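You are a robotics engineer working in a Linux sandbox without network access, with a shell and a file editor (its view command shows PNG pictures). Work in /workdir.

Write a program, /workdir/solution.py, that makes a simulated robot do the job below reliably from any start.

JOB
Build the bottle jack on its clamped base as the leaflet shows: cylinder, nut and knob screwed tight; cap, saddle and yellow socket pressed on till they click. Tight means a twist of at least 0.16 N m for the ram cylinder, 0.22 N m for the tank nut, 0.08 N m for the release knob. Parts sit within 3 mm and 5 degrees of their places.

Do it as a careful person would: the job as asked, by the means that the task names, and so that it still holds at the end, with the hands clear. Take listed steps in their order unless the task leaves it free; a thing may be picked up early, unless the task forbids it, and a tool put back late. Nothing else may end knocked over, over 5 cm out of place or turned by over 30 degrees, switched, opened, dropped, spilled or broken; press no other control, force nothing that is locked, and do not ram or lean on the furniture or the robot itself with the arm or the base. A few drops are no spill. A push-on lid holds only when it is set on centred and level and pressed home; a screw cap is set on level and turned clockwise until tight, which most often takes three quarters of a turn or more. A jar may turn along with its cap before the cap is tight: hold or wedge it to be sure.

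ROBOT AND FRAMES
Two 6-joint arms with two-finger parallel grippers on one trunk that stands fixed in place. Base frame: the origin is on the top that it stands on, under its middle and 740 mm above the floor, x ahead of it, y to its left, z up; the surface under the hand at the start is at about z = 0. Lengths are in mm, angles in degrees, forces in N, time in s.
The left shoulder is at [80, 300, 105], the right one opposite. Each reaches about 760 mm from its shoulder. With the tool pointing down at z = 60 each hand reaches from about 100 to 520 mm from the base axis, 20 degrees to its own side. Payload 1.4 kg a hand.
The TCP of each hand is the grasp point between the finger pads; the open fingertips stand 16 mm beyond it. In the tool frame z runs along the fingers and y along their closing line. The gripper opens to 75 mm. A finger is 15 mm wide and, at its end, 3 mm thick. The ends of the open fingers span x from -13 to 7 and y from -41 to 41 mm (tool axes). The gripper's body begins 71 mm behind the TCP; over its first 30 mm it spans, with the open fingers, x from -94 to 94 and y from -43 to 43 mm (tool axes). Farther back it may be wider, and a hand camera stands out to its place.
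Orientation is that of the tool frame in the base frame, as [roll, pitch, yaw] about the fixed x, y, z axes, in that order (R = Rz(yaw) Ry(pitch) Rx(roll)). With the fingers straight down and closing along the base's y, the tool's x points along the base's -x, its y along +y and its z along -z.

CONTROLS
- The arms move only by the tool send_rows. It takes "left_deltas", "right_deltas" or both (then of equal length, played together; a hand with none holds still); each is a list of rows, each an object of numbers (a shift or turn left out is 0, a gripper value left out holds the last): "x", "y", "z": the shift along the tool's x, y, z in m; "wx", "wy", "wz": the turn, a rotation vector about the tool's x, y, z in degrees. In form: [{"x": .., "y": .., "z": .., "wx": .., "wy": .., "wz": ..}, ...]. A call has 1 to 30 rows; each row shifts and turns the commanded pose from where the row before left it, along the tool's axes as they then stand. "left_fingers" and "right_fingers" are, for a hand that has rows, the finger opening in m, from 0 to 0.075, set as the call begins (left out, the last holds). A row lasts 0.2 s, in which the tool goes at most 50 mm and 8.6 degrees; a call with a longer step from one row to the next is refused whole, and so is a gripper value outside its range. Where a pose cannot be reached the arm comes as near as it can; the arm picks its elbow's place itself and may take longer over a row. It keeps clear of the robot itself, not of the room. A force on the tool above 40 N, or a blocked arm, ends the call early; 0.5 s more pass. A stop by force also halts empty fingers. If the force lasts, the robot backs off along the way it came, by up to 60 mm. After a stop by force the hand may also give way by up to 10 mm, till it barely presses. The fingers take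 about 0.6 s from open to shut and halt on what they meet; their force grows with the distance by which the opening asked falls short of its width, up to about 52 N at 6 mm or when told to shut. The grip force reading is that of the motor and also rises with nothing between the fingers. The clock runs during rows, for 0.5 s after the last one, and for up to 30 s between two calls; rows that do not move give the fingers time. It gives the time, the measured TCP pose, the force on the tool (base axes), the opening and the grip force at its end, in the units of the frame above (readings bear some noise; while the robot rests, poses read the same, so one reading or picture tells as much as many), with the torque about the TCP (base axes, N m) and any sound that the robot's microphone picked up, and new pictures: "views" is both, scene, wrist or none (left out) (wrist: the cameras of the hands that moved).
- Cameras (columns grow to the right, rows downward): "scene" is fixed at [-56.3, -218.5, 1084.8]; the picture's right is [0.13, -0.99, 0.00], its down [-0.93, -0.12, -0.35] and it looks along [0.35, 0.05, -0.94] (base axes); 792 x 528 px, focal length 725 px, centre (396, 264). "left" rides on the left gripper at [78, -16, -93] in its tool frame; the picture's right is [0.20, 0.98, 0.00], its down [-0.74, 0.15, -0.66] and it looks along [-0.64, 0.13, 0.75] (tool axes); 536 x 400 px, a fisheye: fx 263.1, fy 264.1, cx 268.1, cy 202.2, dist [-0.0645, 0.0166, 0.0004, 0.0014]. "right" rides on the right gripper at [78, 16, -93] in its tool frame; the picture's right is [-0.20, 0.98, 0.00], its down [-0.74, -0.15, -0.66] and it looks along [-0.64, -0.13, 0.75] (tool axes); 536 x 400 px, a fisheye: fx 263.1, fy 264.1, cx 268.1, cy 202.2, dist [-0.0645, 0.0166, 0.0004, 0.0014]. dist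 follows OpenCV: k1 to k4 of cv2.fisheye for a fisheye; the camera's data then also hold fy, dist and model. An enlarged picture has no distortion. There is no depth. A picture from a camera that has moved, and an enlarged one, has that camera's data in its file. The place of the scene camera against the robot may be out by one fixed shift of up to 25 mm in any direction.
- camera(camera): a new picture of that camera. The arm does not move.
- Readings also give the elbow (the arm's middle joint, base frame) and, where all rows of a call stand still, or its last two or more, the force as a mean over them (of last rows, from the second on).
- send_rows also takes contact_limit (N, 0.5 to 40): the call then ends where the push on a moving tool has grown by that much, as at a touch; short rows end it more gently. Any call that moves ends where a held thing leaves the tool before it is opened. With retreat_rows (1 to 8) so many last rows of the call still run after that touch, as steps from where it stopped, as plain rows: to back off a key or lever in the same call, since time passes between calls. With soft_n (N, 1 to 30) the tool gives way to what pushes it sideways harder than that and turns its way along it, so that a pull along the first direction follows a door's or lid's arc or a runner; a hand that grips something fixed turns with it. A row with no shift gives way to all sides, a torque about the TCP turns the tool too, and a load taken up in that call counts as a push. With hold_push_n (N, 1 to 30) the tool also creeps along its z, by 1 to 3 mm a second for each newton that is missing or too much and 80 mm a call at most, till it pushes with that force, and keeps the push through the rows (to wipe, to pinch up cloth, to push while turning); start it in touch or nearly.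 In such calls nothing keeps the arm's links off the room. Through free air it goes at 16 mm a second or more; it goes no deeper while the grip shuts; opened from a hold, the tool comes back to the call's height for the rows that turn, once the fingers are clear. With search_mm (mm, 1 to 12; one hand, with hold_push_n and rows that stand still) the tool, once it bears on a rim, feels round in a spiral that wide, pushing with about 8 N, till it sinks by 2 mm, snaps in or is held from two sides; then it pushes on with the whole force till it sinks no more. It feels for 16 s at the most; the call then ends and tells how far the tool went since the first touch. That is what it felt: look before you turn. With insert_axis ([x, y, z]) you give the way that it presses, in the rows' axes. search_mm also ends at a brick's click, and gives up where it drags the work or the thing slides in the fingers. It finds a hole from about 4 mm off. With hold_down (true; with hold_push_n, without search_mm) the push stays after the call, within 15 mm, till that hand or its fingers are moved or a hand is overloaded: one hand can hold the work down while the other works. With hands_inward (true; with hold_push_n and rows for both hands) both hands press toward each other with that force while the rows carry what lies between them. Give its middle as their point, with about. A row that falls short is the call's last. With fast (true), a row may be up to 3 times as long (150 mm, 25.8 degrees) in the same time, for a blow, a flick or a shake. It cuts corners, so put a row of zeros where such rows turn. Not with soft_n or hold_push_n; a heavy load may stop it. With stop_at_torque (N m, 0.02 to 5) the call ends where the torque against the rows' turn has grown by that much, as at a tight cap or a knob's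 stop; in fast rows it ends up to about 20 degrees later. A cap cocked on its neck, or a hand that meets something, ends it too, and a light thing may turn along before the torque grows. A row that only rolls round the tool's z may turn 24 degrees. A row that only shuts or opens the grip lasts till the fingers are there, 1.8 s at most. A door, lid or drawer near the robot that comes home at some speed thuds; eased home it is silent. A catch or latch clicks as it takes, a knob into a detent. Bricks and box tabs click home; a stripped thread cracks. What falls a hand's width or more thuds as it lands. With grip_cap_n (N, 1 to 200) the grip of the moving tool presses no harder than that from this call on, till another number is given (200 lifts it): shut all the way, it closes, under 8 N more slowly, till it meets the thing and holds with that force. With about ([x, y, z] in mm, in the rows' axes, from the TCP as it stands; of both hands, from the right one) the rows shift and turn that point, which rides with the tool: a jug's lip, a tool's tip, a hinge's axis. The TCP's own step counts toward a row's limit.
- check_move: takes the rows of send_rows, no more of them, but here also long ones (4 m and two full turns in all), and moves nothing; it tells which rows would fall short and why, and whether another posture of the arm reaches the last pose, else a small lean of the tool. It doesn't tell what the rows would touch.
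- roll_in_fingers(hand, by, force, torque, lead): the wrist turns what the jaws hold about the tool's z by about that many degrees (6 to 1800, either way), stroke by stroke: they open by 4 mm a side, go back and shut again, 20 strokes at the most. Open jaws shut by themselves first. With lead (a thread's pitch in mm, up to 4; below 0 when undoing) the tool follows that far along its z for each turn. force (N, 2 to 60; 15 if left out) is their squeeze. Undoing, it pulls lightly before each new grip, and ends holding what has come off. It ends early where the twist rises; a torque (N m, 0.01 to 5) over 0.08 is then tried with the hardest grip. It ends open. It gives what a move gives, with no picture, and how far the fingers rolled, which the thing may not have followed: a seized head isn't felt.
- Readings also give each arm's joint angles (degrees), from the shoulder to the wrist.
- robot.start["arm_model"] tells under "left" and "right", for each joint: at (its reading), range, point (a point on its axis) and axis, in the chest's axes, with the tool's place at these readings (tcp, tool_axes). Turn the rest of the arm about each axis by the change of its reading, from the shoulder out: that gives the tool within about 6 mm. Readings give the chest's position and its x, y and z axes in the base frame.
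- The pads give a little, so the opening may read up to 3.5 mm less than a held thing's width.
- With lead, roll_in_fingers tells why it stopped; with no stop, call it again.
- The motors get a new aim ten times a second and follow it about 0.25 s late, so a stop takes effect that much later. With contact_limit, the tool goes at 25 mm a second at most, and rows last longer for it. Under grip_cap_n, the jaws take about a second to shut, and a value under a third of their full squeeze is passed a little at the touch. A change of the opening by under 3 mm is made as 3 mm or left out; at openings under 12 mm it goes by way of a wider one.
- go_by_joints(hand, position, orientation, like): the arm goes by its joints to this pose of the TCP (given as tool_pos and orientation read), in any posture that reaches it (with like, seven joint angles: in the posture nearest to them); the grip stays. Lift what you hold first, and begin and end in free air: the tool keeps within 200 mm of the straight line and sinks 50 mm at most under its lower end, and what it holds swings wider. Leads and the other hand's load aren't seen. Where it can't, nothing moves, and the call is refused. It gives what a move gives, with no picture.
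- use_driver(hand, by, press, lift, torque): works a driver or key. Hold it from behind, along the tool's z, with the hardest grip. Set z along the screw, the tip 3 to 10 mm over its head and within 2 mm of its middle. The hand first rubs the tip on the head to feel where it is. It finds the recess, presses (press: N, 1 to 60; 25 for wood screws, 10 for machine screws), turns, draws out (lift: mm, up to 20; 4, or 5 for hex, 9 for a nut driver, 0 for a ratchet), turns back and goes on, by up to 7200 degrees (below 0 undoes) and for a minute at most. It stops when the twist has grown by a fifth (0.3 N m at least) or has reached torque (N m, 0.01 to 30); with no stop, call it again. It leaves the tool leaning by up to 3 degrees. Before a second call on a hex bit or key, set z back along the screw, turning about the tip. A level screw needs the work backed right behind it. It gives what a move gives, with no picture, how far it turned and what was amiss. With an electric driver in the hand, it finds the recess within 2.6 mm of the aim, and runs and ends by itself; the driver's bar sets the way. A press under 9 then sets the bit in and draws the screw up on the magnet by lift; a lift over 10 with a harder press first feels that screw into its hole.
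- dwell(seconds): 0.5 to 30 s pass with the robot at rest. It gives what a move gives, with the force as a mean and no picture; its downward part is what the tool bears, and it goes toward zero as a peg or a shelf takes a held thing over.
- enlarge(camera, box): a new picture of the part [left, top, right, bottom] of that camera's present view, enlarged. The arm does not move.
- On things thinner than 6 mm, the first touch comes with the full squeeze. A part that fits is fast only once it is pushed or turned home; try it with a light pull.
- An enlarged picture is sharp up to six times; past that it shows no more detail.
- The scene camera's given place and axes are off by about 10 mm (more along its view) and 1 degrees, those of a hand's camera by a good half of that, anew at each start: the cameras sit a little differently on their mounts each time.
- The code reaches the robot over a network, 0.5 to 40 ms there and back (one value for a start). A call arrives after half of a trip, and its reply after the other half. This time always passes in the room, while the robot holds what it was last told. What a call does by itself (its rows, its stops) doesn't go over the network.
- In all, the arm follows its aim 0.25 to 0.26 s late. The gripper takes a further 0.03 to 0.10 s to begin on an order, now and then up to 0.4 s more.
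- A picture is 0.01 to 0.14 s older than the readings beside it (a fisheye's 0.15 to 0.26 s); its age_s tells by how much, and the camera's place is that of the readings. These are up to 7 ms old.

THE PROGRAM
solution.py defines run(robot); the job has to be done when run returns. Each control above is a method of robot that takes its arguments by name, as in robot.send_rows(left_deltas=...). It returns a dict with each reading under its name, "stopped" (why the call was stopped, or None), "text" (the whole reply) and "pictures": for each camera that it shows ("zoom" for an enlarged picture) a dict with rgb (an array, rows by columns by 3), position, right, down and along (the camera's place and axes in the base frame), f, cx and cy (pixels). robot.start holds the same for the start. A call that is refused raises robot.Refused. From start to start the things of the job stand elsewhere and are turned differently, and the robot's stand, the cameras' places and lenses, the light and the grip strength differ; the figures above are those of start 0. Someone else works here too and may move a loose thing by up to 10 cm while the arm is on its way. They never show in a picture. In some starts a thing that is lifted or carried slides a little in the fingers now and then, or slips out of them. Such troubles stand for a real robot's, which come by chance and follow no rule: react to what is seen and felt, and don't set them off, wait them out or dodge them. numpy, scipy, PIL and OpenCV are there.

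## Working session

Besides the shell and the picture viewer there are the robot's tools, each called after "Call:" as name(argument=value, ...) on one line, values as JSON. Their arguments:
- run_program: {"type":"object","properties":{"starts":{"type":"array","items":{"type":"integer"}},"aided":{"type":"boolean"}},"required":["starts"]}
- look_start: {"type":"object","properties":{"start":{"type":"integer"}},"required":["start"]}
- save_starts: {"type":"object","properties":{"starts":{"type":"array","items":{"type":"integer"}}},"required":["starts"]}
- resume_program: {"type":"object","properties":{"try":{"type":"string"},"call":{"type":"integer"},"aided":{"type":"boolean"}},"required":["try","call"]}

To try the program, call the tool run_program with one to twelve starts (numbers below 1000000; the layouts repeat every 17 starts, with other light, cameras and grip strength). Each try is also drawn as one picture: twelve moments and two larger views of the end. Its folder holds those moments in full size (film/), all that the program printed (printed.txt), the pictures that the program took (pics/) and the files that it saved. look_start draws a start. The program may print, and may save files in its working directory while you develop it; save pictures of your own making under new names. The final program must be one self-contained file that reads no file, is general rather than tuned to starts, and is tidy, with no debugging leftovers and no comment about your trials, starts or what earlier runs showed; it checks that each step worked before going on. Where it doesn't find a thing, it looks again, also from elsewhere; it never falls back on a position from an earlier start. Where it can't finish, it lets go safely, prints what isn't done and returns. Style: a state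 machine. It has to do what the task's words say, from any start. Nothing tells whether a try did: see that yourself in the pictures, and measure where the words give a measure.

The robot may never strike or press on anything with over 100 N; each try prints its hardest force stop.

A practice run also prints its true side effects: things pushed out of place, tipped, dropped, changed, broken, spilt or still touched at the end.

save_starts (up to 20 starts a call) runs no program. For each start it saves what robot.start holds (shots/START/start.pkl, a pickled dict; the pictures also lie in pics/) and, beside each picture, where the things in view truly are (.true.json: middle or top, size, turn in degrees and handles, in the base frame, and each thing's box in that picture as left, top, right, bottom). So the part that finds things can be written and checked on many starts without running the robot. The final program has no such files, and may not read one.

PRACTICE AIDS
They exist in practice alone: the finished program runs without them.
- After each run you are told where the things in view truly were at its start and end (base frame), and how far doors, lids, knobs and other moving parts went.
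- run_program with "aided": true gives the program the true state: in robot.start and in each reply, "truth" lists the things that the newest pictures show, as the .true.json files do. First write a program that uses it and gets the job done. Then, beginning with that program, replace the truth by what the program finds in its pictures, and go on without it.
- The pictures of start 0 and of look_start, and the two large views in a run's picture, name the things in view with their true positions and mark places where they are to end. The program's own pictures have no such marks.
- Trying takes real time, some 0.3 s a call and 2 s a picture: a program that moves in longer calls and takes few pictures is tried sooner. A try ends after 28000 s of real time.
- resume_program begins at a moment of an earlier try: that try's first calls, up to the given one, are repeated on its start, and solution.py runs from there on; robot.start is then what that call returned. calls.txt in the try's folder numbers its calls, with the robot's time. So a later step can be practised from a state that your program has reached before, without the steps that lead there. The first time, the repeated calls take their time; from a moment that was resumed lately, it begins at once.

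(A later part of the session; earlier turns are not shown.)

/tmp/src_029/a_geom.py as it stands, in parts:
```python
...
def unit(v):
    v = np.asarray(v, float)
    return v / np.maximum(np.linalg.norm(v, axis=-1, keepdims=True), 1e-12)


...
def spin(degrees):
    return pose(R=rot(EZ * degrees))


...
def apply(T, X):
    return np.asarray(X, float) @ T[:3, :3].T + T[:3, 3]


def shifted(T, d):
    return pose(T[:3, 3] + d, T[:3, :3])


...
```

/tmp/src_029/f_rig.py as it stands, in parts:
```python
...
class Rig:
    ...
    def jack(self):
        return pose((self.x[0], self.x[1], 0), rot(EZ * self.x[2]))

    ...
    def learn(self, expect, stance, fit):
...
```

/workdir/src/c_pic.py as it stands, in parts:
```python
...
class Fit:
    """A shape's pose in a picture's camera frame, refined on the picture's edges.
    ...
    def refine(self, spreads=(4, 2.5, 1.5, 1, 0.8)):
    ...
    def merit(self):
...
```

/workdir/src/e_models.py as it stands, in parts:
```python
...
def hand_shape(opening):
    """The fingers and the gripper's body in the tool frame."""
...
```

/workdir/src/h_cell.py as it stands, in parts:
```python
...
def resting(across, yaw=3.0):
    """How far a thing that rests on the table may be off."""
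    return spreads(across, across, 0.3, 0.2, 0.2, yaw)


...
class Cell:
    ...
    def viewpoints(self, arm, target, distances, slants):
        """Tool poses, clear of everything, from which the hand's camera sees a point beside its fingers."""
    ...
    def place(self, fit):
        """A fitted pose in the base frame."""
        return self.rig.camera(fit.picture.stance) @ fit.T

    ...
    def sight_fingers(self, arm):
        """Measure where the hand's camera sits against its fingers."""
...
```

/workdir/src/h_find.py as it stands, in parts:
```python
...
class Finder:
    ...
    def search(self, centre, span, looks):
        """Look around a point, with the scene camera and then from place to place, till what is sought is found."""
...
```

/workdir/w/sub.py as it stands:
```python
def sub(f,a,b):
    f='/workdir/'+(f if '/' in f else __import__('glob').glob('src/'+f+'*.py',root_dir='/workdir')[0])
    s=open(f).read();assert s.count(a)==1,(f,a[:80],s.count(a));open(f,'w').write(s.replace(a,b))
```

```bash
cd /workdir/w; python3 - <<'EOF'
from sub import sub
sub('h_c','''    def sight_fingers(self, arm):
        """Measure where the hand's camera sits against its fingers."""''','''    def sight_fingers(self, arm, least):
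        """Measure where the hand's camera sits against its fingers; False if the fit scores under `least`."""''')
sub('h_c','''        nearer = unit(guess[:3, 3]) * min(6.0, math.sqrt(cov[2, 2]))
        fit = Fit(picture, hand_shape(opening), guess, cov).search([shifted(guess, nearer * k) for k in (0, -1, 1)], 5)
''','''        nearer = unit(guess[:3, 3]) * min(4.0, 0.6 * math.sqrt(cov[2, 2]))
        fit = max((Fit(picture, hand_shape(opening), guess, cov).search([shifted(guess, nearer * k)], 8) for k in range(-5, 6)),
                  key=Fit.merit)
''')
sub('h_c','''        if fit.score > 0.55:
            self.rig.learn(self.rig.expect_fingers, picture.stance, fit)
        return fit.score > 0.55''','''        if fit.score > least:
            self.rig.learn(self.rig.expect_fingers, picture.stance, fit)
        return fit.score > least''')
sub('h_c','''        for _ in range(12):
            poses = self.viewpoints(arm, apply(self.rig.jack(), (36, 0, 20))''','''        for k in range(12):
            poses = self.viewpoints(arm, apply(self.rig.jack(), (36, 0, 20))''')
sub('h_c','self.sight_fingers(arm):','self.sight_fingers(arm, 0.76 - 0.02 * k):')
sub('h_c','''        return sightings >= 2
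''','''        return sightings >= 2 and len(openings) < 2
''')
sub('h_f','''        fits.sort(key=lambda fit: -fit.merit() - 0.06''','''        if fits and name == "rack":
            fits.append(cell.fit(picture, name, cell.place(max(fits, key=Fit.merit)) @ spin(180), resting(2, 2)).refine())
        fits.sort(key=lambda fit: -fit.merit() - 0.06''')
EOF
cat ../src/g_arm.py
```

```text
# ---------------------------------------------------------------------------
# Room to move
# ---------------------------------------------------------------------------

class Setback(Exception):
    """A step did not work out; the state machine looks again and goes on."""


def hand_spheres(opening):
    """Spheres (x, y, z, r in the tool frame) that fill the fingers, the body and the camera."""
    finger = np.array([
        (4, 1.5, 14.3, 1.8), (-4, 1.5, 14.3, 1.8), (3.5, 2, 8, 2.4), (-3, 2, 8, 2.4), (-9.5, 2, 8, 2.4),
        (3, 2.8, 0, 3.1), (-6, 2.8, 0, 3.1), (-15.5, 2.8, 0, 3.1), (2, 3.8, -10, 4.1), (-11, 3.8, -10, 4.1),
        (-23.5, 3.8, -10, 4.1), (0, 6, -22, 6.3), (-17, 6, -22, 6.3), (-34, 6, -22, 6.3),
        (-2, 9, -36, 9.3), (-24, 9, -36, 9.3), (-47, 9, -36, 9.3),
        (-5, 12, -53, 14), (-30, 12, -53, 14), (-56, 12, -53, 14), (-81, 12, -56, 14)])
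    finger = finger + (0, opening / 2, 0, 0)
    body = [(x, y, -73, 14) for x in (-8, -32, -56, -80) for y in (-31, -10, 10, 31)]
    rest = [(-44, 0, -105, 31), (-82, 0, -93, 20), (-44, 0, -140, 31), (-44, 0, -172, 36),
            (85, 16, -104, 21), (85, -16, -104, 21), (45, 0, -110, 16), (10, 0, -114, 14)]
    return np.vstack([finger, finger * (1, -1, 1, 1), body, rest])


def part_spheres(name, T):
    """Points spread over a part's surface, as spheres."""
    rows = SHAPES[name].rows
    rims, axes = rows[rows[:, 6] == 0], rows[rows[:, 6] > 0]
    rims = rims[::len(rims) // 60 + 1]
    depth = np.minimum(axes[:, :3] - SHAPES[name].low, SHAPES[name].high - axes[:, :3]).min(1)
    axes = axes[depth > axes[:, 6] - 0.1][::4]
    return np.c_[apply(T, np.vstack([rims, axes])[:, :3]), np.r_[rims[:, 6], axes[:, 6]]]


def link_spheres(hand, q):
    """Spheres that fill an arm's links, from its foot to its wrist; q may be a stack."""
    q = np.radians(np.atleast_2d(q))
    out = np.stack([np.cos(q[:, 0]), np.sin(q[:, 0]), 0 * q[:, 0]], 1)

    def offset(angle, ahead, up):
        c, s = np.cos(angle)[:, None], np.sin(angle)[:, None]
        return out * (ahead * c + up * s) + EZ * (up * c - ahead * s)

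    shoulder = ARM_FOOT[hand] + offset(0 * q[:, 0], 20, 105)
    elbow = shoulder + offset(q[:, 1], 0, 264)
    knuckle, wrist = (elbow + offset(q[:, 1] + q[:, 2], ahead, 60) for ahead in (40, 245))
    pitch = q[:, 1:4].sum(1)
    spheres = [(ARM_FOOT[hand] + 35 * EZ + 0 * out, 42), (shoulder - 12 * out - 12 * EZ, 50)]
    spheres += [(shoulder + (elbow - shoulder) * t, 34) for t in (0.15, 0.32, 0.5, 0.68, 0.85)] + [(elbow, 62)]
    spheres += [(knuckle + (wrist - knuckle) * t, 38) for t in (0, 0.25, 0.5, 0.75, 1)]
    spheres += [(wrist + offset(pitch, 45, -35), 36), (wrist + offset(pitch, 70, -74), 38)]
    return np.stack([np.c_[centre, np.full(len(q), r)] for centre, r in spheres], 1)


MAST = np.array([(0, 0, 20, 52)] + [(-0.4 * z, 0, 70 + z, 30) for z in range(0, 500, 35)]
                + [(-190, 0, z, 35) for z in range(560, 760, 50)] + [(-130, y, 740, 70) for y in (-45, 45)])
TRUNK = np.vstack([MAST] + [(x, y + along, 10, 42) for x, y, _ in ARM_FOOT.values() for along in range(-100, 101, 25)])
PARKED = {"left": np.array([55.0, -25, -10, -8, 0, 0]), "right": np.array([-55.0, -25, -10, -8, 0, 0])}
WAYS_OUT = unit([(0, 0, -1), (-0.8, 0, -1), (1, 0, -0.25)])


def sphere_gaps(centres, radii, others):
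    flat = centres.reshape(-1, 3)
    return (cdist(flat, others[:, :3]) - others[:, 3]).min(1).reshape(centres.shape[:-1]) - radii


def glide(A, B, step, turn=6.0):
    """Poses on the straight way from A to B, at most `step` mm and `turn` degrees apart."""
    way = twist_between(A, B)
    n = max(1, math.ceil(norm(way[:3]) / step), math.ceil(norm(way[3:]) / turn))
    return [twisted(A, way * (k + 1) / n) for k in range(n)]


def explore(q0, q1, is_clear, chance):
    """Grow random paths from both ends till two of them can be joined; None if they never can."""
    trees = [[q0]], [[q1]]
    for k in range(500):
        near, far = trees[k % 2], trees[1 - k % 2]
        path = min((near[i] for i in chance.integers(len(near), size=2)), key=len)
        via = path[-1] + chance.normal((0, -0.4, -0.5, 0, 0, 0), (1, 0.8, 0.8, 1, 1.2, 1.6)) * 30 ** chance.uniform(0.2, 1)
        if joint_margin(via) > 2 and is_clear(path[-1], via):
            near.append(path + [via])
            for other in (far[-1], min(far, key=lambda other: norm(other[-1] - via))):
                if is_clear(via, other[-1]):
                    return (near[-1] + other[::-1])[::-1 if k % 2 else 1]
    return None


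class Arm:
    """One arm: its readings, its true pose, and its moves."""

    def __init__(self, cell, hand):
        self.cell, self.hand = cell, hand
        self.play, self.load, self.berth = 0.0, 0.0, 20.0
        self.held, self.grip, self.width = None, None, 0.0
        self.aim, self.q = self.reading(), joints_for(hand, self.reading())

    def value(self, key):
        return self.cell.reply[f"{self.hand}_{key}"]

    def reading(self):
        return reading_pose(self.cell.reply, self.hand)

    def note_reply(self):
        q = joints_for(self.hand, self.reading())
        self.play = float(np.clip(self.play - (q[0] - self.q[0]), -FIRST_JOINT_PLAY, FIRST_JOINT_PLAY))
        self.q = q

    def stance(self):
        return Stance(self.hand, self.q, self.play, self.load)

    def tool(self):
        return self.cell.rig.tool(self.stance())

    def joints(self, T):
        return self.cell.rig.joints(self.hand, T)

    def margin(self, T):
        return joint_margin(self.joints(T))

    def other(self):
        return self.cell.arms[HANDS[1 - HANDS.index(self.hand)]]

    def spheres(self):
        spheres = hand_spheres(self.value("gripper_width"))
        return spheres if self.held is None else np.vstack([spheres, part_spheres(self.held, self.grip)])

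    def gaps(self, T, spheres, ignore=(), parked=False):
        """For each tool pose, the least gap of the arm and these tool spheres to the robot itself, and to all else.

        The other arm counts as it stands, or as it will stand once it is parked.
        """
        links, other = link_spheres(self.hand, np.nan_to_num(self.joints(T))), self.other()
        hand = spheres[:, :3] @ T[:, :3, :3].transpose(0, 2, 1) + T[:, None, :3, 3]
        centres, radii = np.concatenate([hand, links[:, 4:, :3]], 1), np.r_[spheres[:, 3], links[0, 4:, 3]]
        own = np.linalg.norm(hand[:, :, None] - links[:, None, :7, :3], axis=3) - links[:, None, :7, 3]
        others = np.vstack([TRUNK, link_spheres(other.hand, PARKED[other.hand])[0] if parked else other.body()])
        to_robot = np.minimum((own.min(2) - spheres[:, 3]).min(1), sphere_gaps(centres, radii - 3, others).min(1))
        radii = radii + np.clip((radii - 6) * 0.35, 0, 8)
        gaps = (centres[..., 2] - radii) * np.where(radii > 5, 1, 4)
        for name, (shape, place, spare) in self.cell.obstacles().items():
            if name not in ignore:
                gaps = np.minimum(gaps, shape.distance(apply(inv(place), centres), radii + 30) - radii - spare)
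        if self.cell.unknown_height():
            gaps = np.c_[gaps, hand[..., 2] - spheres[:, 3] + 10 - self.cell.unknown_height()]
        return to_robot, gaps.min(1)

    def clearance(self, T, spheres, parked=False):
        to_robot, to_things = self.gaps(T, spheres, parked=parked)
        return np.minimum(to_robot - self.berth, to_things)

    def is_allowed(self, T, opening):
        """Whether the robot, which keeps clear of itself, lets the hand go to a true pose with this opening."""
        if self.gaps(T[None], hand_spheres(opening), parked=True)[0][0] > self.berth + 8:
            return True
        self.other().park()
        if abs(self.value("gripper_width") - opening) > 3:
            self.jaws(opening)
        inward = unit(min((foot - T[:3, 3] * (1, 1, 0) for foot in ARM_FOOT.values()), key=norm))
        goal = joints_for(self.hand, self.reading_for(shifted(T, inward * self.berth / 4)))
        if joint_margin(goal) < 0:
            return False
        high = np.r_[goal[0], PARKED[self.hand][1:]]
        way = forward(self.hand, np.vstack([np.linspace(self.q, high, 9)[1:], np.linspace(high, goal, 13)[1:]]))
        text = self.cell.robot.check_move(**{self.hand + "_deltas": rows_along([self.aim, *way])})["text"]
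        log("allowed?", goal, text[:200])  # dev
        return f"{len(way)} (row" not in text and "no clear posture reaches" not in text

    def room(self):
        return self.clearance(self.tool()[None], self.spheres())[0]

    def body(self):
        spheres = self.spheres()
        spheres = spheres[spheres[:, 3] > 3]
        return np.vstack([link_spheres(self.hand, self.q)[0], np.c_[apply(self.tool(), spheres[:, :3]), spheres[:, 3] + 8]])

    # -- moves ---------------------------------------------------------------

    def send(self, aims=(), rest=2, fingers=None, back_out=True, **options):
        """Lead the arm's aim through these poses; where the robot is in its own way, go back a little the way it came."""
        if fingers is not None:
            options[self.hand + "_fingers"] = float(np.clip(fingers, 0, 75)) / 1000
        aims = [self.aim, *aims]
        margins = joint_margin(joints_for(self.hand, np.array(aims)))
        if margins.min() < min(-2, margins[0] - 0.5):
            raise Setback("a pose is out of reach")
        aims[1:] = [T for A, B in zip(aims, aims[1:]) for T in glide(A, B, 48, 8.4)]
        rows, self.aim = rows_along(aims) + [{}] * rest, aims[-1]
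        for k in range(0, len(rows), 30):
            reply = self.cell.call("send_rows", **{self.hand + "_deltas": rows[k:k + 30]}, **options)
            stopped = reply["stopped"] or "".join(re.findall(r"out of reach.*", reply["text"]))
            if stopped:
                self.aim = self.reading()
                if "would meet" in stopped and back_out:
                    self.berth = min(self.berth + 10, 50)
                    reached = np.argmin([norm(twist_between(self.aim, T)) for T in aims])
                    self.send(aims[max(reached - 1, 0)::-1][:6], back_out=False)
                raise Setback(stopped)

    def reading_for(self, T):
        return self.cell.rig.reading_for(self.hand, T, self.play, self.load)

    def aim_for(self, T, press=0.0):
        """The aim that keeps the tool at a true pose while it bears its load and presses down with this force."""
        q = joints_for(self.hand, self.reading_for(T))
        if not np.isfinite(q).all():
            raise Setback("a pose is out of reach")
        return forward(self.hand, q + joint_leads(self.hand, q, (GRAVITY * self.load - press) * EZ))

    def lead(self):
        """How far the aim lies beyond where the soft joints have got to."""
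        return twist_between(self.reading(), self.aim)

    def forget_lag(self, share):
        """Draw the aim on record toward what the readings imply, since the robot shifts its own aim when it grips."""
        press = self.push() - np.clip(self.push(), -FRICTION, FRICTION)
        self.aim = twisted(self.aim, share * twist_between(self.aim, self.aim_for(self.tool(), press)))

    def line(self, goal, step=20.0, lead=1.0, **options):
        """Go straight to a true tool pose, by at most `step` mm a row, keeping this share of the lag."""
        lag = twist_between(self.aim_for(self.tool()), self.aim)
        self.send(glide(self.aim, twisted(self.aim_for(goal), lag * lead), step), **options)

    def press(self, T, force, **options):
        """Press down with a force on what holds the tool at this true pose."""
        self.send(glide(self.aim, self.aim_for(T, force), 6), **options)

    def relax(self):
        """Stop pressing on whatever the tool touches."""
        self.press(self.tool(), 0)

    def nudge(self, goal, point):
        """Move so that a point riding with the tool gets to where the goal puts it; small turns are let be."""
        tool = self.tool()
        turn = twist_between(tool, goal)[3:]
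        R = rot(turn * (norm(turn) > 0.7)) @ tool[:3, :3]
        self.line(pose(apply(goal, point) - R @ point, R), 6)

    def settle(self, goal, tolerance=0.9, tries=6):
        """Work the joints' friction out of the tool's place, unless the tool comes down on something."""
        for _ in range(tries):
            if norm((goal - self.tool())[:3, 3] * (1, 1, 0.7)) < tolerance:
                break
            self.nudge(goal, np.zeros(3))
            if self.push() > FRICTION + 2:
                self.relax()
                break

    def push(self):
        """The force with which the tool presses down."""
        force = self.cell.reply.get(self.hand + "_mean force") or self.value("ft_force")
        return force[2] + GRAVITY * self.load

    def twist(self, readings=1):
        """The torque with which the tool turns clockwise, seen from above."""
        values = [self.value("wrist_torque")[2]]
        values += [self.cell.call("dwell", seconds=0.5)[self.hand + "_wrist_torque"][2] for _ in range(readings - 1)]
        return float(np.mean(values))

    def jaws(self, opening, squeeze=200):
        """Move the fingers and give their opening. A part that rights itself in the grip may stop the call."""
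        try:
            self.send(rest=3, fingers=opening, grip_cap_n=squeeze)
        except Setback:
            self.send(rest=3, fingers=opening, grip_cap_n=squeeze)
        return self.value("gripper_width")

    def grips(self, name):
        """Whether the fingers stand as far apart as this part is wide at its grip."""
        return -5 < self.value("gripper_width") - self.width < 2 + 5 * (name == "nut")

    def way_is_clear(self, q0, q1, spheres, ends, wanted):
        """Whether the joint-space line keeps the wanted gap, which may taper to that at the route's ends."""
        n = int(np.abs((q1 - q0) * (1, 1, 1, 0.6, 0.5, 0.3)).max() / 2) + 2
        rig = self.cell.rig
        qs = np.linspace(*(rig.true_joints(Stance(self.hand, q, self.play, self.load)) for q in (q0, q1)), n)
        T = rig.foot(self.hand) @ forward(self.hand, qs)
        needed = np.min([gap - 1.5 + wanted / 230 * np.linalg.norm(T[:, :3, 3] - at, axis=1) for at, gap in ends], 0)
        return bool((self.clearance(T, spheres) > np.minimum(needed, wanted)).all())

    def carried(self, q):
        """Where the middle of the held part is at these joint angles; q may be a stack."""
        return (forward(self.hand, q) @ self.grip @ np.r_[SHAPES[self.held].middle, 1])[..., :3]

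    def low_ways(self, q0, q1):
        """Choices of waypoints that carry the held part about level, over or round what may stand between."""
        q = np.linspace(q0, q1, 6)
        at = self.carried(q)
        bow = np.outer(np.sin(np.linspace(0, math.pi, 6)), unit(np.cross(at[-1] - at[0], EZ)))
        for rise, detour in itertools.product((15, 35, 60, 90, 130), (0, -70, 70, -140, 140)):
            T = forward(self.hand, q)
            T[:, :3, 3] += np.linspace(at[0], at[-1], 6) + rise * EZ + detour * bow - at
            vias = joints_for(self.hand, T)
            if np.isfinite(vias).all() and np.abs(np.diff(vias, axis=0)).max() < 70:
                yield list(within_limits(vias, 1 + 16 * self.load))

    def swing_of(self, path):
        """How high and far a path swings the held part."""
        at = self.carried(np.vstack([np.linspace(a, b, 8) for a, b in zip(path, path[1:])]))
        return at[:, 2].max() + np.linalg.norm(np.diff(at, axis=0), axis=1).sum() / 6

    def route(self, goal):
        """Joint waypoints from here to a true tool pose, or None. A held part is carried as low as it can be."""
        q0, q1, spheres = self.q, joints_for(self.hand, self.reading_for(goal)), self.spheres()
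        if joint_margin(q1) < -0.5:
            return None
        T = np.array([self.tool(), goal])
        ends = list(zip(T[:, :3, 3], self.clearance(T, spheres)))

        def folded(q, by):
            back = np.clip(q[1] + 10, -0.4 * by, 0.6 * by)
            return within_limits(q - (0, back, by - back, 0, 0, 0), 1 + 16 * self.load)

        lifts = (0, 10, 22, 36, 52) if self.held is None else (0, 4, 9, 15, 23, 36, 52)
        lifts = sorted(itertools.product(lifts, lifts), key=norm)
        options = [[folded(q0, a)] * (a > 0) + [folded(q1, b)] * (b > 0) for a, b in lifts]
        high = [np.r_[q[0], -12, -22, -8, 0, q[5] / 2] for q in (q0, q1)]
        options += [[folded(q0, a)] + high + [folded(q1, b)] for a in (0, 15, 35) for b in (0, 15, 35)]
        if self.held is not None:
            options = sorted([*options, *self.low_ways(q0, q1)], key=lambda vias: self.swing_of([q0, *vias, q1]))
        known = {}
        for wanted in (28, 12):
            for vias in options:
                path = [q0] + vias + [q1]
                for a, b in zip(path, path[1:]):
                    key = wanted, a.tobytes(), b.tobytes()
                    if key not in known:
                        known[key] = self.way_is_clear(a, b, spheres, ends, wanted)
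                    if not known[key]:
                        break
                else:
                    return path
        return explore(q0, q1, lambda a, b: self.way_is_clear(a, b, spheres, ends, 12), self.cell.chance)

    def travel(self, goal):
        """Go to a true tool pose by a way that is clear of everything known."""
        if self.room() < 0:
            self.withdraw()
        path = self.route(goal)
        if path is None:
            raise Setback("no clear way for the arm")
        self.follow(path)

    def follow(self, path):
        """Move through joint waypoints, easing off at each."""
        stops, weight = [], GRAVITY * self.load * EZ
        for a, b in zip(path, path[1:]):
            fine = np.linspace(a, b, int(np.abs(b - a).max() * 3) + 2)
            poses = forward(self.hand, fine)
            shifts = np.linalg.norm(np.diff(poses[:, :3, 3], axis=0), axis=1)
            turns = np.degrees(np.linalg.norm(np.diff(poses[:, :3, :3], axis=0), axis=(1, 2)) / math.sqrt(2))
            effort = np.r_[0, np.cumsum(np.maximum(shifts / (40 if self.held is None else 24), turns / 7.4))]
            marks = np.linspace(0.4, effort[-1] - 0.3, math.ceil(effort[-1]) + 1) if effort[-1] > 1 else [effort[-1] / 2]
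            stops += [*fine[np.searchsorted(effort, marks)], b]
        self.send([forward(self.hand, within_limits(q + joint_leads(self.hand, q, weight), -0.5)) for q in stops])
        self.forget_lag(0.3)

    def withdraw(self):
        """Draw the hand back from whatever it is close to, by the straight way that leaves most room."""
        tool, spheres, options = self.tool(), self.spheres(), []
        inward = unit((ARM_FOOT[self.hand] - tool[:3, 3]) * (1, 1, 0))
        for way in [tool[:3, :3] @ way for way in WAYS_OUT] + [EZ, unit(EZ + inward), unit(EZ - inward)]:
            poses = np.array([shifted(tool, way * reach) for reach in range(0, 130, 5)])
            margins = self.margin(poses)
            poses = poses[np.minimum.accumulate(margins) >= min(1, margins[0])]
            gaps = self.clearance(poses, spheres)
            merits = np.minimum(gaps, 18) + 8 * np.minimum(np.minimum.accumulate(gaps), 3) - 0.1 * np.arange(len(poses))
            options.append((merits.max() + 4 * max(way[2], -way @ tool[:3, 2]), poses[merits.argmax()]))
        self.line(max(options, key=lambda option: option[0])[1], step=8, lead=0.5)

    def rise(self, height):
        """Lift the tool straight up to a height, leaning it outward where the wrist needs that."""
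        poses = [self.reading()]
        while poses[-1][2, 3] < height:
            T = shifted(poses[-1], 12 * EZ)
            axis = np.cross(unit((T[:3, 3] - ARM_FOOT[self.hand]) * (1, 1, 0)), EZ)
            leaned = [twisted(T, np.r_[0, 0, 0, axis * lean]) for lean in range(9)]
            poses.append(next((T for T in leaned if joint_margin(joints_for(self.hand, T)) > 2), leaned[4]))
        self.send(poses[1:], 0)

    def park(self):
        """Fold the arm up on its own side, out of the other's way."""
        if np.abs(self.q - PARKED[self.hand]).max() > 8:
            self.travel(self.cell.rig.tool(Stance(self.hand, PARKED[self.hand])))
```

```bash
cd /workdir; cat src/k_work.py; cat src/z_run.py src/0_doc.py; cat w/final.sh
```

```text
# ---------------------------------------------------------------------------
# Handling: take a part, set it on its seat, fasten it, let go
# ---------------------------------------------------------------------------

def close_on(arm, name):
    """Shut the fingers on a part; if they meet its wider foot, try again a little higher."""
    start = arm.tool()
    for rise in (2, 3.5, 5, 6):
        width = arm.jaws(0, PARTS[name].squeeze)
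        arm.forget_lag(1)
        if arm.grips(name):
            return
        arm.jaws(jaw_opening(name, arm.width))
        if width < arm.width:
            break
        arm.settle(raised(start, rise))
    raise Setback(f"the fingers did not close on the {name}")


def take(cell, name, hold):
    """Look at a part from close by and grip it."""
    arm, level = hold.arm, is_level(name, hold.part)
    arm.other().park()
    arm.width = hold.width
    arm.jaws(hold.opening(name))
    arm.travel(backed_off(hold.tool(), hold.way))
    for share, doubt in ((0.4, 5.0), (0.0, 1.5)):
        seen = cell.sight(arm.hand, name, hold.part, resting(doubt) + spreads(0, 0, 1.5, 2, 2, 0) * (not level))
        if seen is None:
            raise Setback(f"the {name} is not where it was")
        hold.part = cell.things[name] = seen
        if share:
            arm.settle(backed_off(hold.tool(), hold.way), tolerance=4, tries=2)
        arm.line(backed_off(hold.tool(), hold.way * share + unit(hold.way) * 2), step=8 if share else 3.5, lead=0.5)
    arm.settle(hold.tool())
    close_on(arm, name)
    seen = cell.sight(arm.hand, name, hold.part, spreads(1, 1, 0.3, 0.7, 0.7, 3))
    arm.held, arm.grip = name, inv(arm.tool()) @ (hold.part if seen is None else seen)
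    del cell.things[name]


def lift(cell, arm, height):
    """Take over the held part's weight and draw it straight up; farther, if it has slid down meanwhile."""
    name, goal = arm.held, arm.carried(arm.q)[2] + height
    arm.load = PARTS[name].mass
    while height > 6:
        start = arm.tool()
        arm.press(start, 0)
        for level in [*np.linspace(0, height + 6, 6 if height > 20 else 2)[1:], height + 6, height + 6]:
            if (arm.tool() - start)[2, 3] < height:
                arm.nudge(raised(start, level), arm.grip[:3, 3])
            if arm.push() < -4 * FRICTION:
                let_go(cell, arm)
                raise Setback(f"the {name} does not come free")
        reached = arm.carried(arm.q)[2]
        watch_grip(cell, arm, 1.5)
        height = min(goal, reached) - arm.carried(arm.q)[2]


def watch_grip(cell, arm, doubt=0.0):
    """Make sure that the hand still has its part, and measure how far that has slid; a larger slip has to fit better."""
    if not arm.grips(arm.held):
        raise Setback(f"the {arm.held} has left the fingers")
    best = close = cell.sight_held(arm, 0.7)
    far = max(SHAPES[arm.held].radius / 3, 8) * (close[0] < 0.5)
    for slide, handicap in ((doubt, 0), (far, 0.06)):
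        score, grip = cell.sight_held(arm, slide) if slide else best
        if score > best[0] + handicap:
            best = score, grip
    arm.grip = best[1]


def carry_over(cell, hold):
    """Carry the held part to over its next place, wherever in the fingers it has slid to."""
    arm, middle = hold.arm, SHAPES[hold.arm.held].middle
    slid = apply(hold.tool() @ arm.grip, middle) - apply(hold.part, middle)
    arm.travel(shifted(hold.tool(), hold.lift * EZ - slid * (norm(slid) > 5)))
    if arm.push() > 1.5 * FRICTION:
        arm.relax()
    watch_grip(cell, arm, 2.5)


def find_seat(cell, camera, name):
    """The part's seat as a camera sees it from where it is."""
    part = PARTS[name]
    jack = cell.sight_jack(camera)
    jack = cell.rig.jack() if jack is None else jack
    seat = jack @ pose(part.seat)
    if part.onto != "jack":
        under = jack @ pose(PARTS[part.onto].seat)
        seen = cell.sight(camera, part.onto, under, spreads(0.5, 0.5, 0.3, 0.2, 0.2, 0.1))
        top = SHAPES[part.onto].high * EZ
        off = np.zeros(3) if seen is None else (apply(seen, top) - apply(under, top)) * (1, 1, 0)
        seat = shifted(seat, off * (norm(off) < 4))
    return seat


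def find_on_seat(cell, name, camera=None):
    """Look for a part at its seat, from one side after another; gives how far it is off at each sighting."""
    part, eyes = PARTS[name], []
    cell.things.setdefault(name, cell.rig.jack() @ pose(part.seat))
    for _ in range(3):
        if eyes or camera is None:
            camera = cell.look_at(apply(cell.things[name], SHAPES[name].middle), (220, 280, 350), (45, 57, 68), name, eyes)
        eyes.append(cell.eye(camera))
        jack = cell.sight_jack(camera)
        seat = (cell.rig.jack() if jack is None else jack) @ pose(part.seat)
        seen = cell.sight(camera, name, raised(seat, part.stop / 2), spreads(0.7, 0.7, 4, 2, 2, 12))
        if seen is not None:
            cell.things[name] = cell.rig.jack() @ pose(part.seat) @ inv(seat) @ seen
            log("CHECK", name, twist_between(seat, seen))  # dev
            yield twist_between(seat, seen)


def sits_right(name, off):
    """Whether a part is home, as far as the eye can tell. A catch that has taken leaves it no other place."""
    if PARTS[name].clicks:
        return norm(off[:3]) < 5 and norm(off[3:6 if name == "socket" else 5]) < 7
    return norm(off[:3] * (0.75, 0.75, 1)) < 2.3 and norm(off[3:5]) < 4


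def tool_over(arm, seat, height):
    """The tool pose that puts the held part straight over its seat, at about the tool's present heading."""
    lying = inv(seat) @ arm.tool() @ arm.grip
    turn = 0.0 if arm.held == "socket" else heading(lying[:3, 0])
    return seat @ pose(height * EZ) @ spin(turn) @ inv(arm.grip)


def height_over(arm, seat):
    return (inv(seat) @ arm.tool() @ arm.grip)[2, 3]


def lower(arm, seat, height, step):
    """Bring the held part down its seat's axis, correcting its course at each step."""
    while True:
        now = height_over(arm, seat)
        arm.nudge(tool_over(arm, seat, max(height, now - step)), arm.grip[:3, 3])
        if arm.push() > 2.5 * FRICTION:
            arm.relax()
            raise Setback(f"the {arm.held} meets something on its way down")
        if now - step <= height:
            return


def steer_in(cell, arm, seat, fine):
    """Guide the held part into the mouth of its fit, a millimetre at a time."""
    for _ in range(24):
        off = (inv(seat) @ arm.tool() @ arm.grip)[:3, 3]
        if off[2] < fine - 3 or arm.push() > 3.5:
            break
        astray = norm(off[:2]) > 0.6 and fine < off[2] < fine + 2.5
        arm.nudge(tool_over(arm, seat, off[2] - 1.3 * (not astray)), arm.grip[:3, 3])
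    log("entered", off, (inv(cell.rig.jack()) @ seat)[:3, 3])  # dev


def sink(arm, seat):
    """Let the held part down along whatever guides it, till it rests."""
    for _ in range(40):
        height = height_over(arm, seat)
        if arm.push() > FRICTION or height < -8:
            return
        arm.line(raised(arm.tool(), -np.clip(height / 3, 2, 10)), 6, lead=np.array([0.8, 0.8, 1, 1, 1, 1]))


def wiggle(arm, seat, radius):
    """Rub the held part round on the rim that it rests on, so that it finds its fit."""
    middle = tool_over(arm, seat, height_over(arm, seat))
    angles = np.linspace(0, 4 * math.pi, 25)
    radii = radius * np.minimum(1.4 * np.sin(angles / 4), 1)
    aims = [arm.aim_for(shifted(middle, (r * math.cos(a), r * math.sin(a), 0)), 2.5) for a, r in zip(angles, radii)]
    arm.send(glide(arm.aim, aims[0], 6) + aims[1:])
    arm.press(tool_over(arm, seat, height_over(arm, seat)), 0)


def set_on(cell, name, hold):
    """Carry the held part over its seat and let it down into it; gives the seat as seen."""
    arm, part = hold.arm, PARTS[name]
    carry_over(cell, hold)
    seat = find_seat(cell, arm.hand, name)
    ends = np.array([tool_over(arm, seat, height) for height in (8 * (name == "seal"), part.clear + 8)])
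    if arm.margin(ends).min() < -1 or arm.clearance(ends, hand_spheres(arm.width)).min() < -1.5:
        raise Setback(f"the {name} has slid too far in the fingers")
    lower(arm, seat, part.clear + 8, 10)
    lower(arm, seat, (part.fine if part.onto == "jack" else part.clear) + 5, 20)
    watch_grip(cell, arm)
    seat = find_seat(cell, arm.hand, name)
    if height_over(arm, seat) > part.fine + 9:
        lower(arm, seat, part.fine + 5, 7)
    steer_in(cell, arm, seat, part.fine)
    for radius in (2, 3, 4, 5.5, 7, 4, None) if name == "ram" else (2, 3, 4, 3, None):
        sink(arm, seat)
        _, arm.grip = cell.sight_held(arm, 1)
        tips = -apply(inv(arm.grip), 16 * EZ)[2] * (name == "seal")
        log("stalled", (inv(seat) @ arm.tool() @ arm.grip)[:3, 3], tips)  # dev
        if height_over(arm, seat) < max(part.stop, tips) + max(2, part.fine / 12):
            return seat
        if radius:
            wiggle(arm, seat, radius)
    raise Setback(f"the {name} does not go onto its seat")


def set_down(cell, hold):
    """Carry the held part to a free place on the table and leave it there."""
    arm = hold.arm
    carry_over(cell, hold)
    for height in (12, 7, 4, *np.arange(2.5, -12, -1.5)):
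        arm.nudge(raised(tool_over(arm, hold.part, 0), height), arm.grip[:3, 3])
        if arm.push() > (4 if height < 5 else 2 * FRICTION):
            break
    let_go(cell, arm)


def screw(arm, seat, sweep, free):
    """Turn the held part clockwise, stroke by stroke, till it has twice taken well over its torque.

    After the first `free` degrees it goes in short steps, and the torque is read after each.
    """
    name, part = arm.held, PARTS[arm.held]
    sweep -= sweep % (360 // part.yaws)
    arm.load, height = 0.0, height_over(arm, seat)
    height = max(height, part.stop if height > part.stop - 2 else 0)
    home, tight = tool_over(arm, seat, 0), 0

    def turned(angles):
        return [seat @ spin(-a) @ inv(seat) @ raised(home, max(height - part.pitch * a / 360, 0)) for a in angles]

    for _ in range(int((part.stop / part.pitch + 3) * 360 / sweep)):
        angle = 0
        while angle < sweep and tight < 2:
            angles = steps(angle, min(max(free, angle + (7.5 if tight else 15)), sweep), 6)
            aims = [arm.aim_for(T, 2.5) for T in turned(angles)]
            arm.send(glide(arm.aim, aims[0], 6) * int(angle == 0) + aims[1:], rest=0)
            angle = angles[-1]
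            tight += arm.twist() > part.torque + 0.05 and arm.twist(5) > part.torque + 0.11
        log("stroke", height, height_over(arm, seat), arm.twist(), angle, free)  # dev
        arm.relax()
        arm.jaws(jaw_opening(name, arm.width))
        height, free = height - part.pitch * angle / 360, free - angle
        aims = [arm.aim_for(raised(T, 0.5)) for T in turned(steps(angle, 0, 7.5))]
        arm.send(glide(arm.aim, aims[1], 6) + aims[2:], rest=1)
        if tight == 2:
            return
        arm.settle(turned([0])[0], 1.4, 3)
        close_on(arm, name)
    raise Setback(f"the {name} does not get tight")


def steps(start, end, step):
    return np.linspace(start, end, math.ceil(abs(end - start) / step) + 1)


def click(cell, arm, seat):
    """Press the held part straight down, harder and harder, till it is heard to snap on.

    A part that has slid down beside its catch is rubbed round between the presses, till the catch takes it.
    """
    beside = height_over(arm, seat) < PARTS[arm.held].stop - 4
    for force in range(6, 17 if beside else 33, 2):
        if beside and 6 < force < 14 and not cell.clicked:
            wiggle(arm, seat, force - 5)
        if not cell.clicked:
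            arm.press(tool_over(arm, seat, height_over(arm, seat)), force)
        if cell.clicked:
            return
    arm.relax()
    raise Setback(f"the {arm.held} does not click")


def let_go(cell, arm):
    """Leave the held part where it rests, and draw the hand back."""
    name = arm.held
    arm.load = 0.0
    arm.relax()
    cell.things[name] = arm.tool() @ arm.grip
    arm.jaws(jaw_opening(name, arm.width))
    arm.held = None
    arm.withdraw()


def run(robot):
    job = Job(robot)
    job.run(job.wake)
"""Builds the bottle jack on its clamped base, in the leaflet's order.

The robot finds the base, calibrates its arms and cameras against it, and finds
the parts by fitting their shapes to enlarged pictures. Each part is then taken,
carried to its seat, screwed tight or pressed till it clicks, and checked by eye.
`Job`, at the end of this file, is the state machine that leads through the steps.
"""
#!/bin/bash
cd /workdir; cat src/0_doc.py src/[a-z]_*.py | grep -v '# dev$' > solution.py; python3 -m py_compile solution.py; python3 -m pyflakes solution.py 2>/dev/null; wc -l solution.py
```

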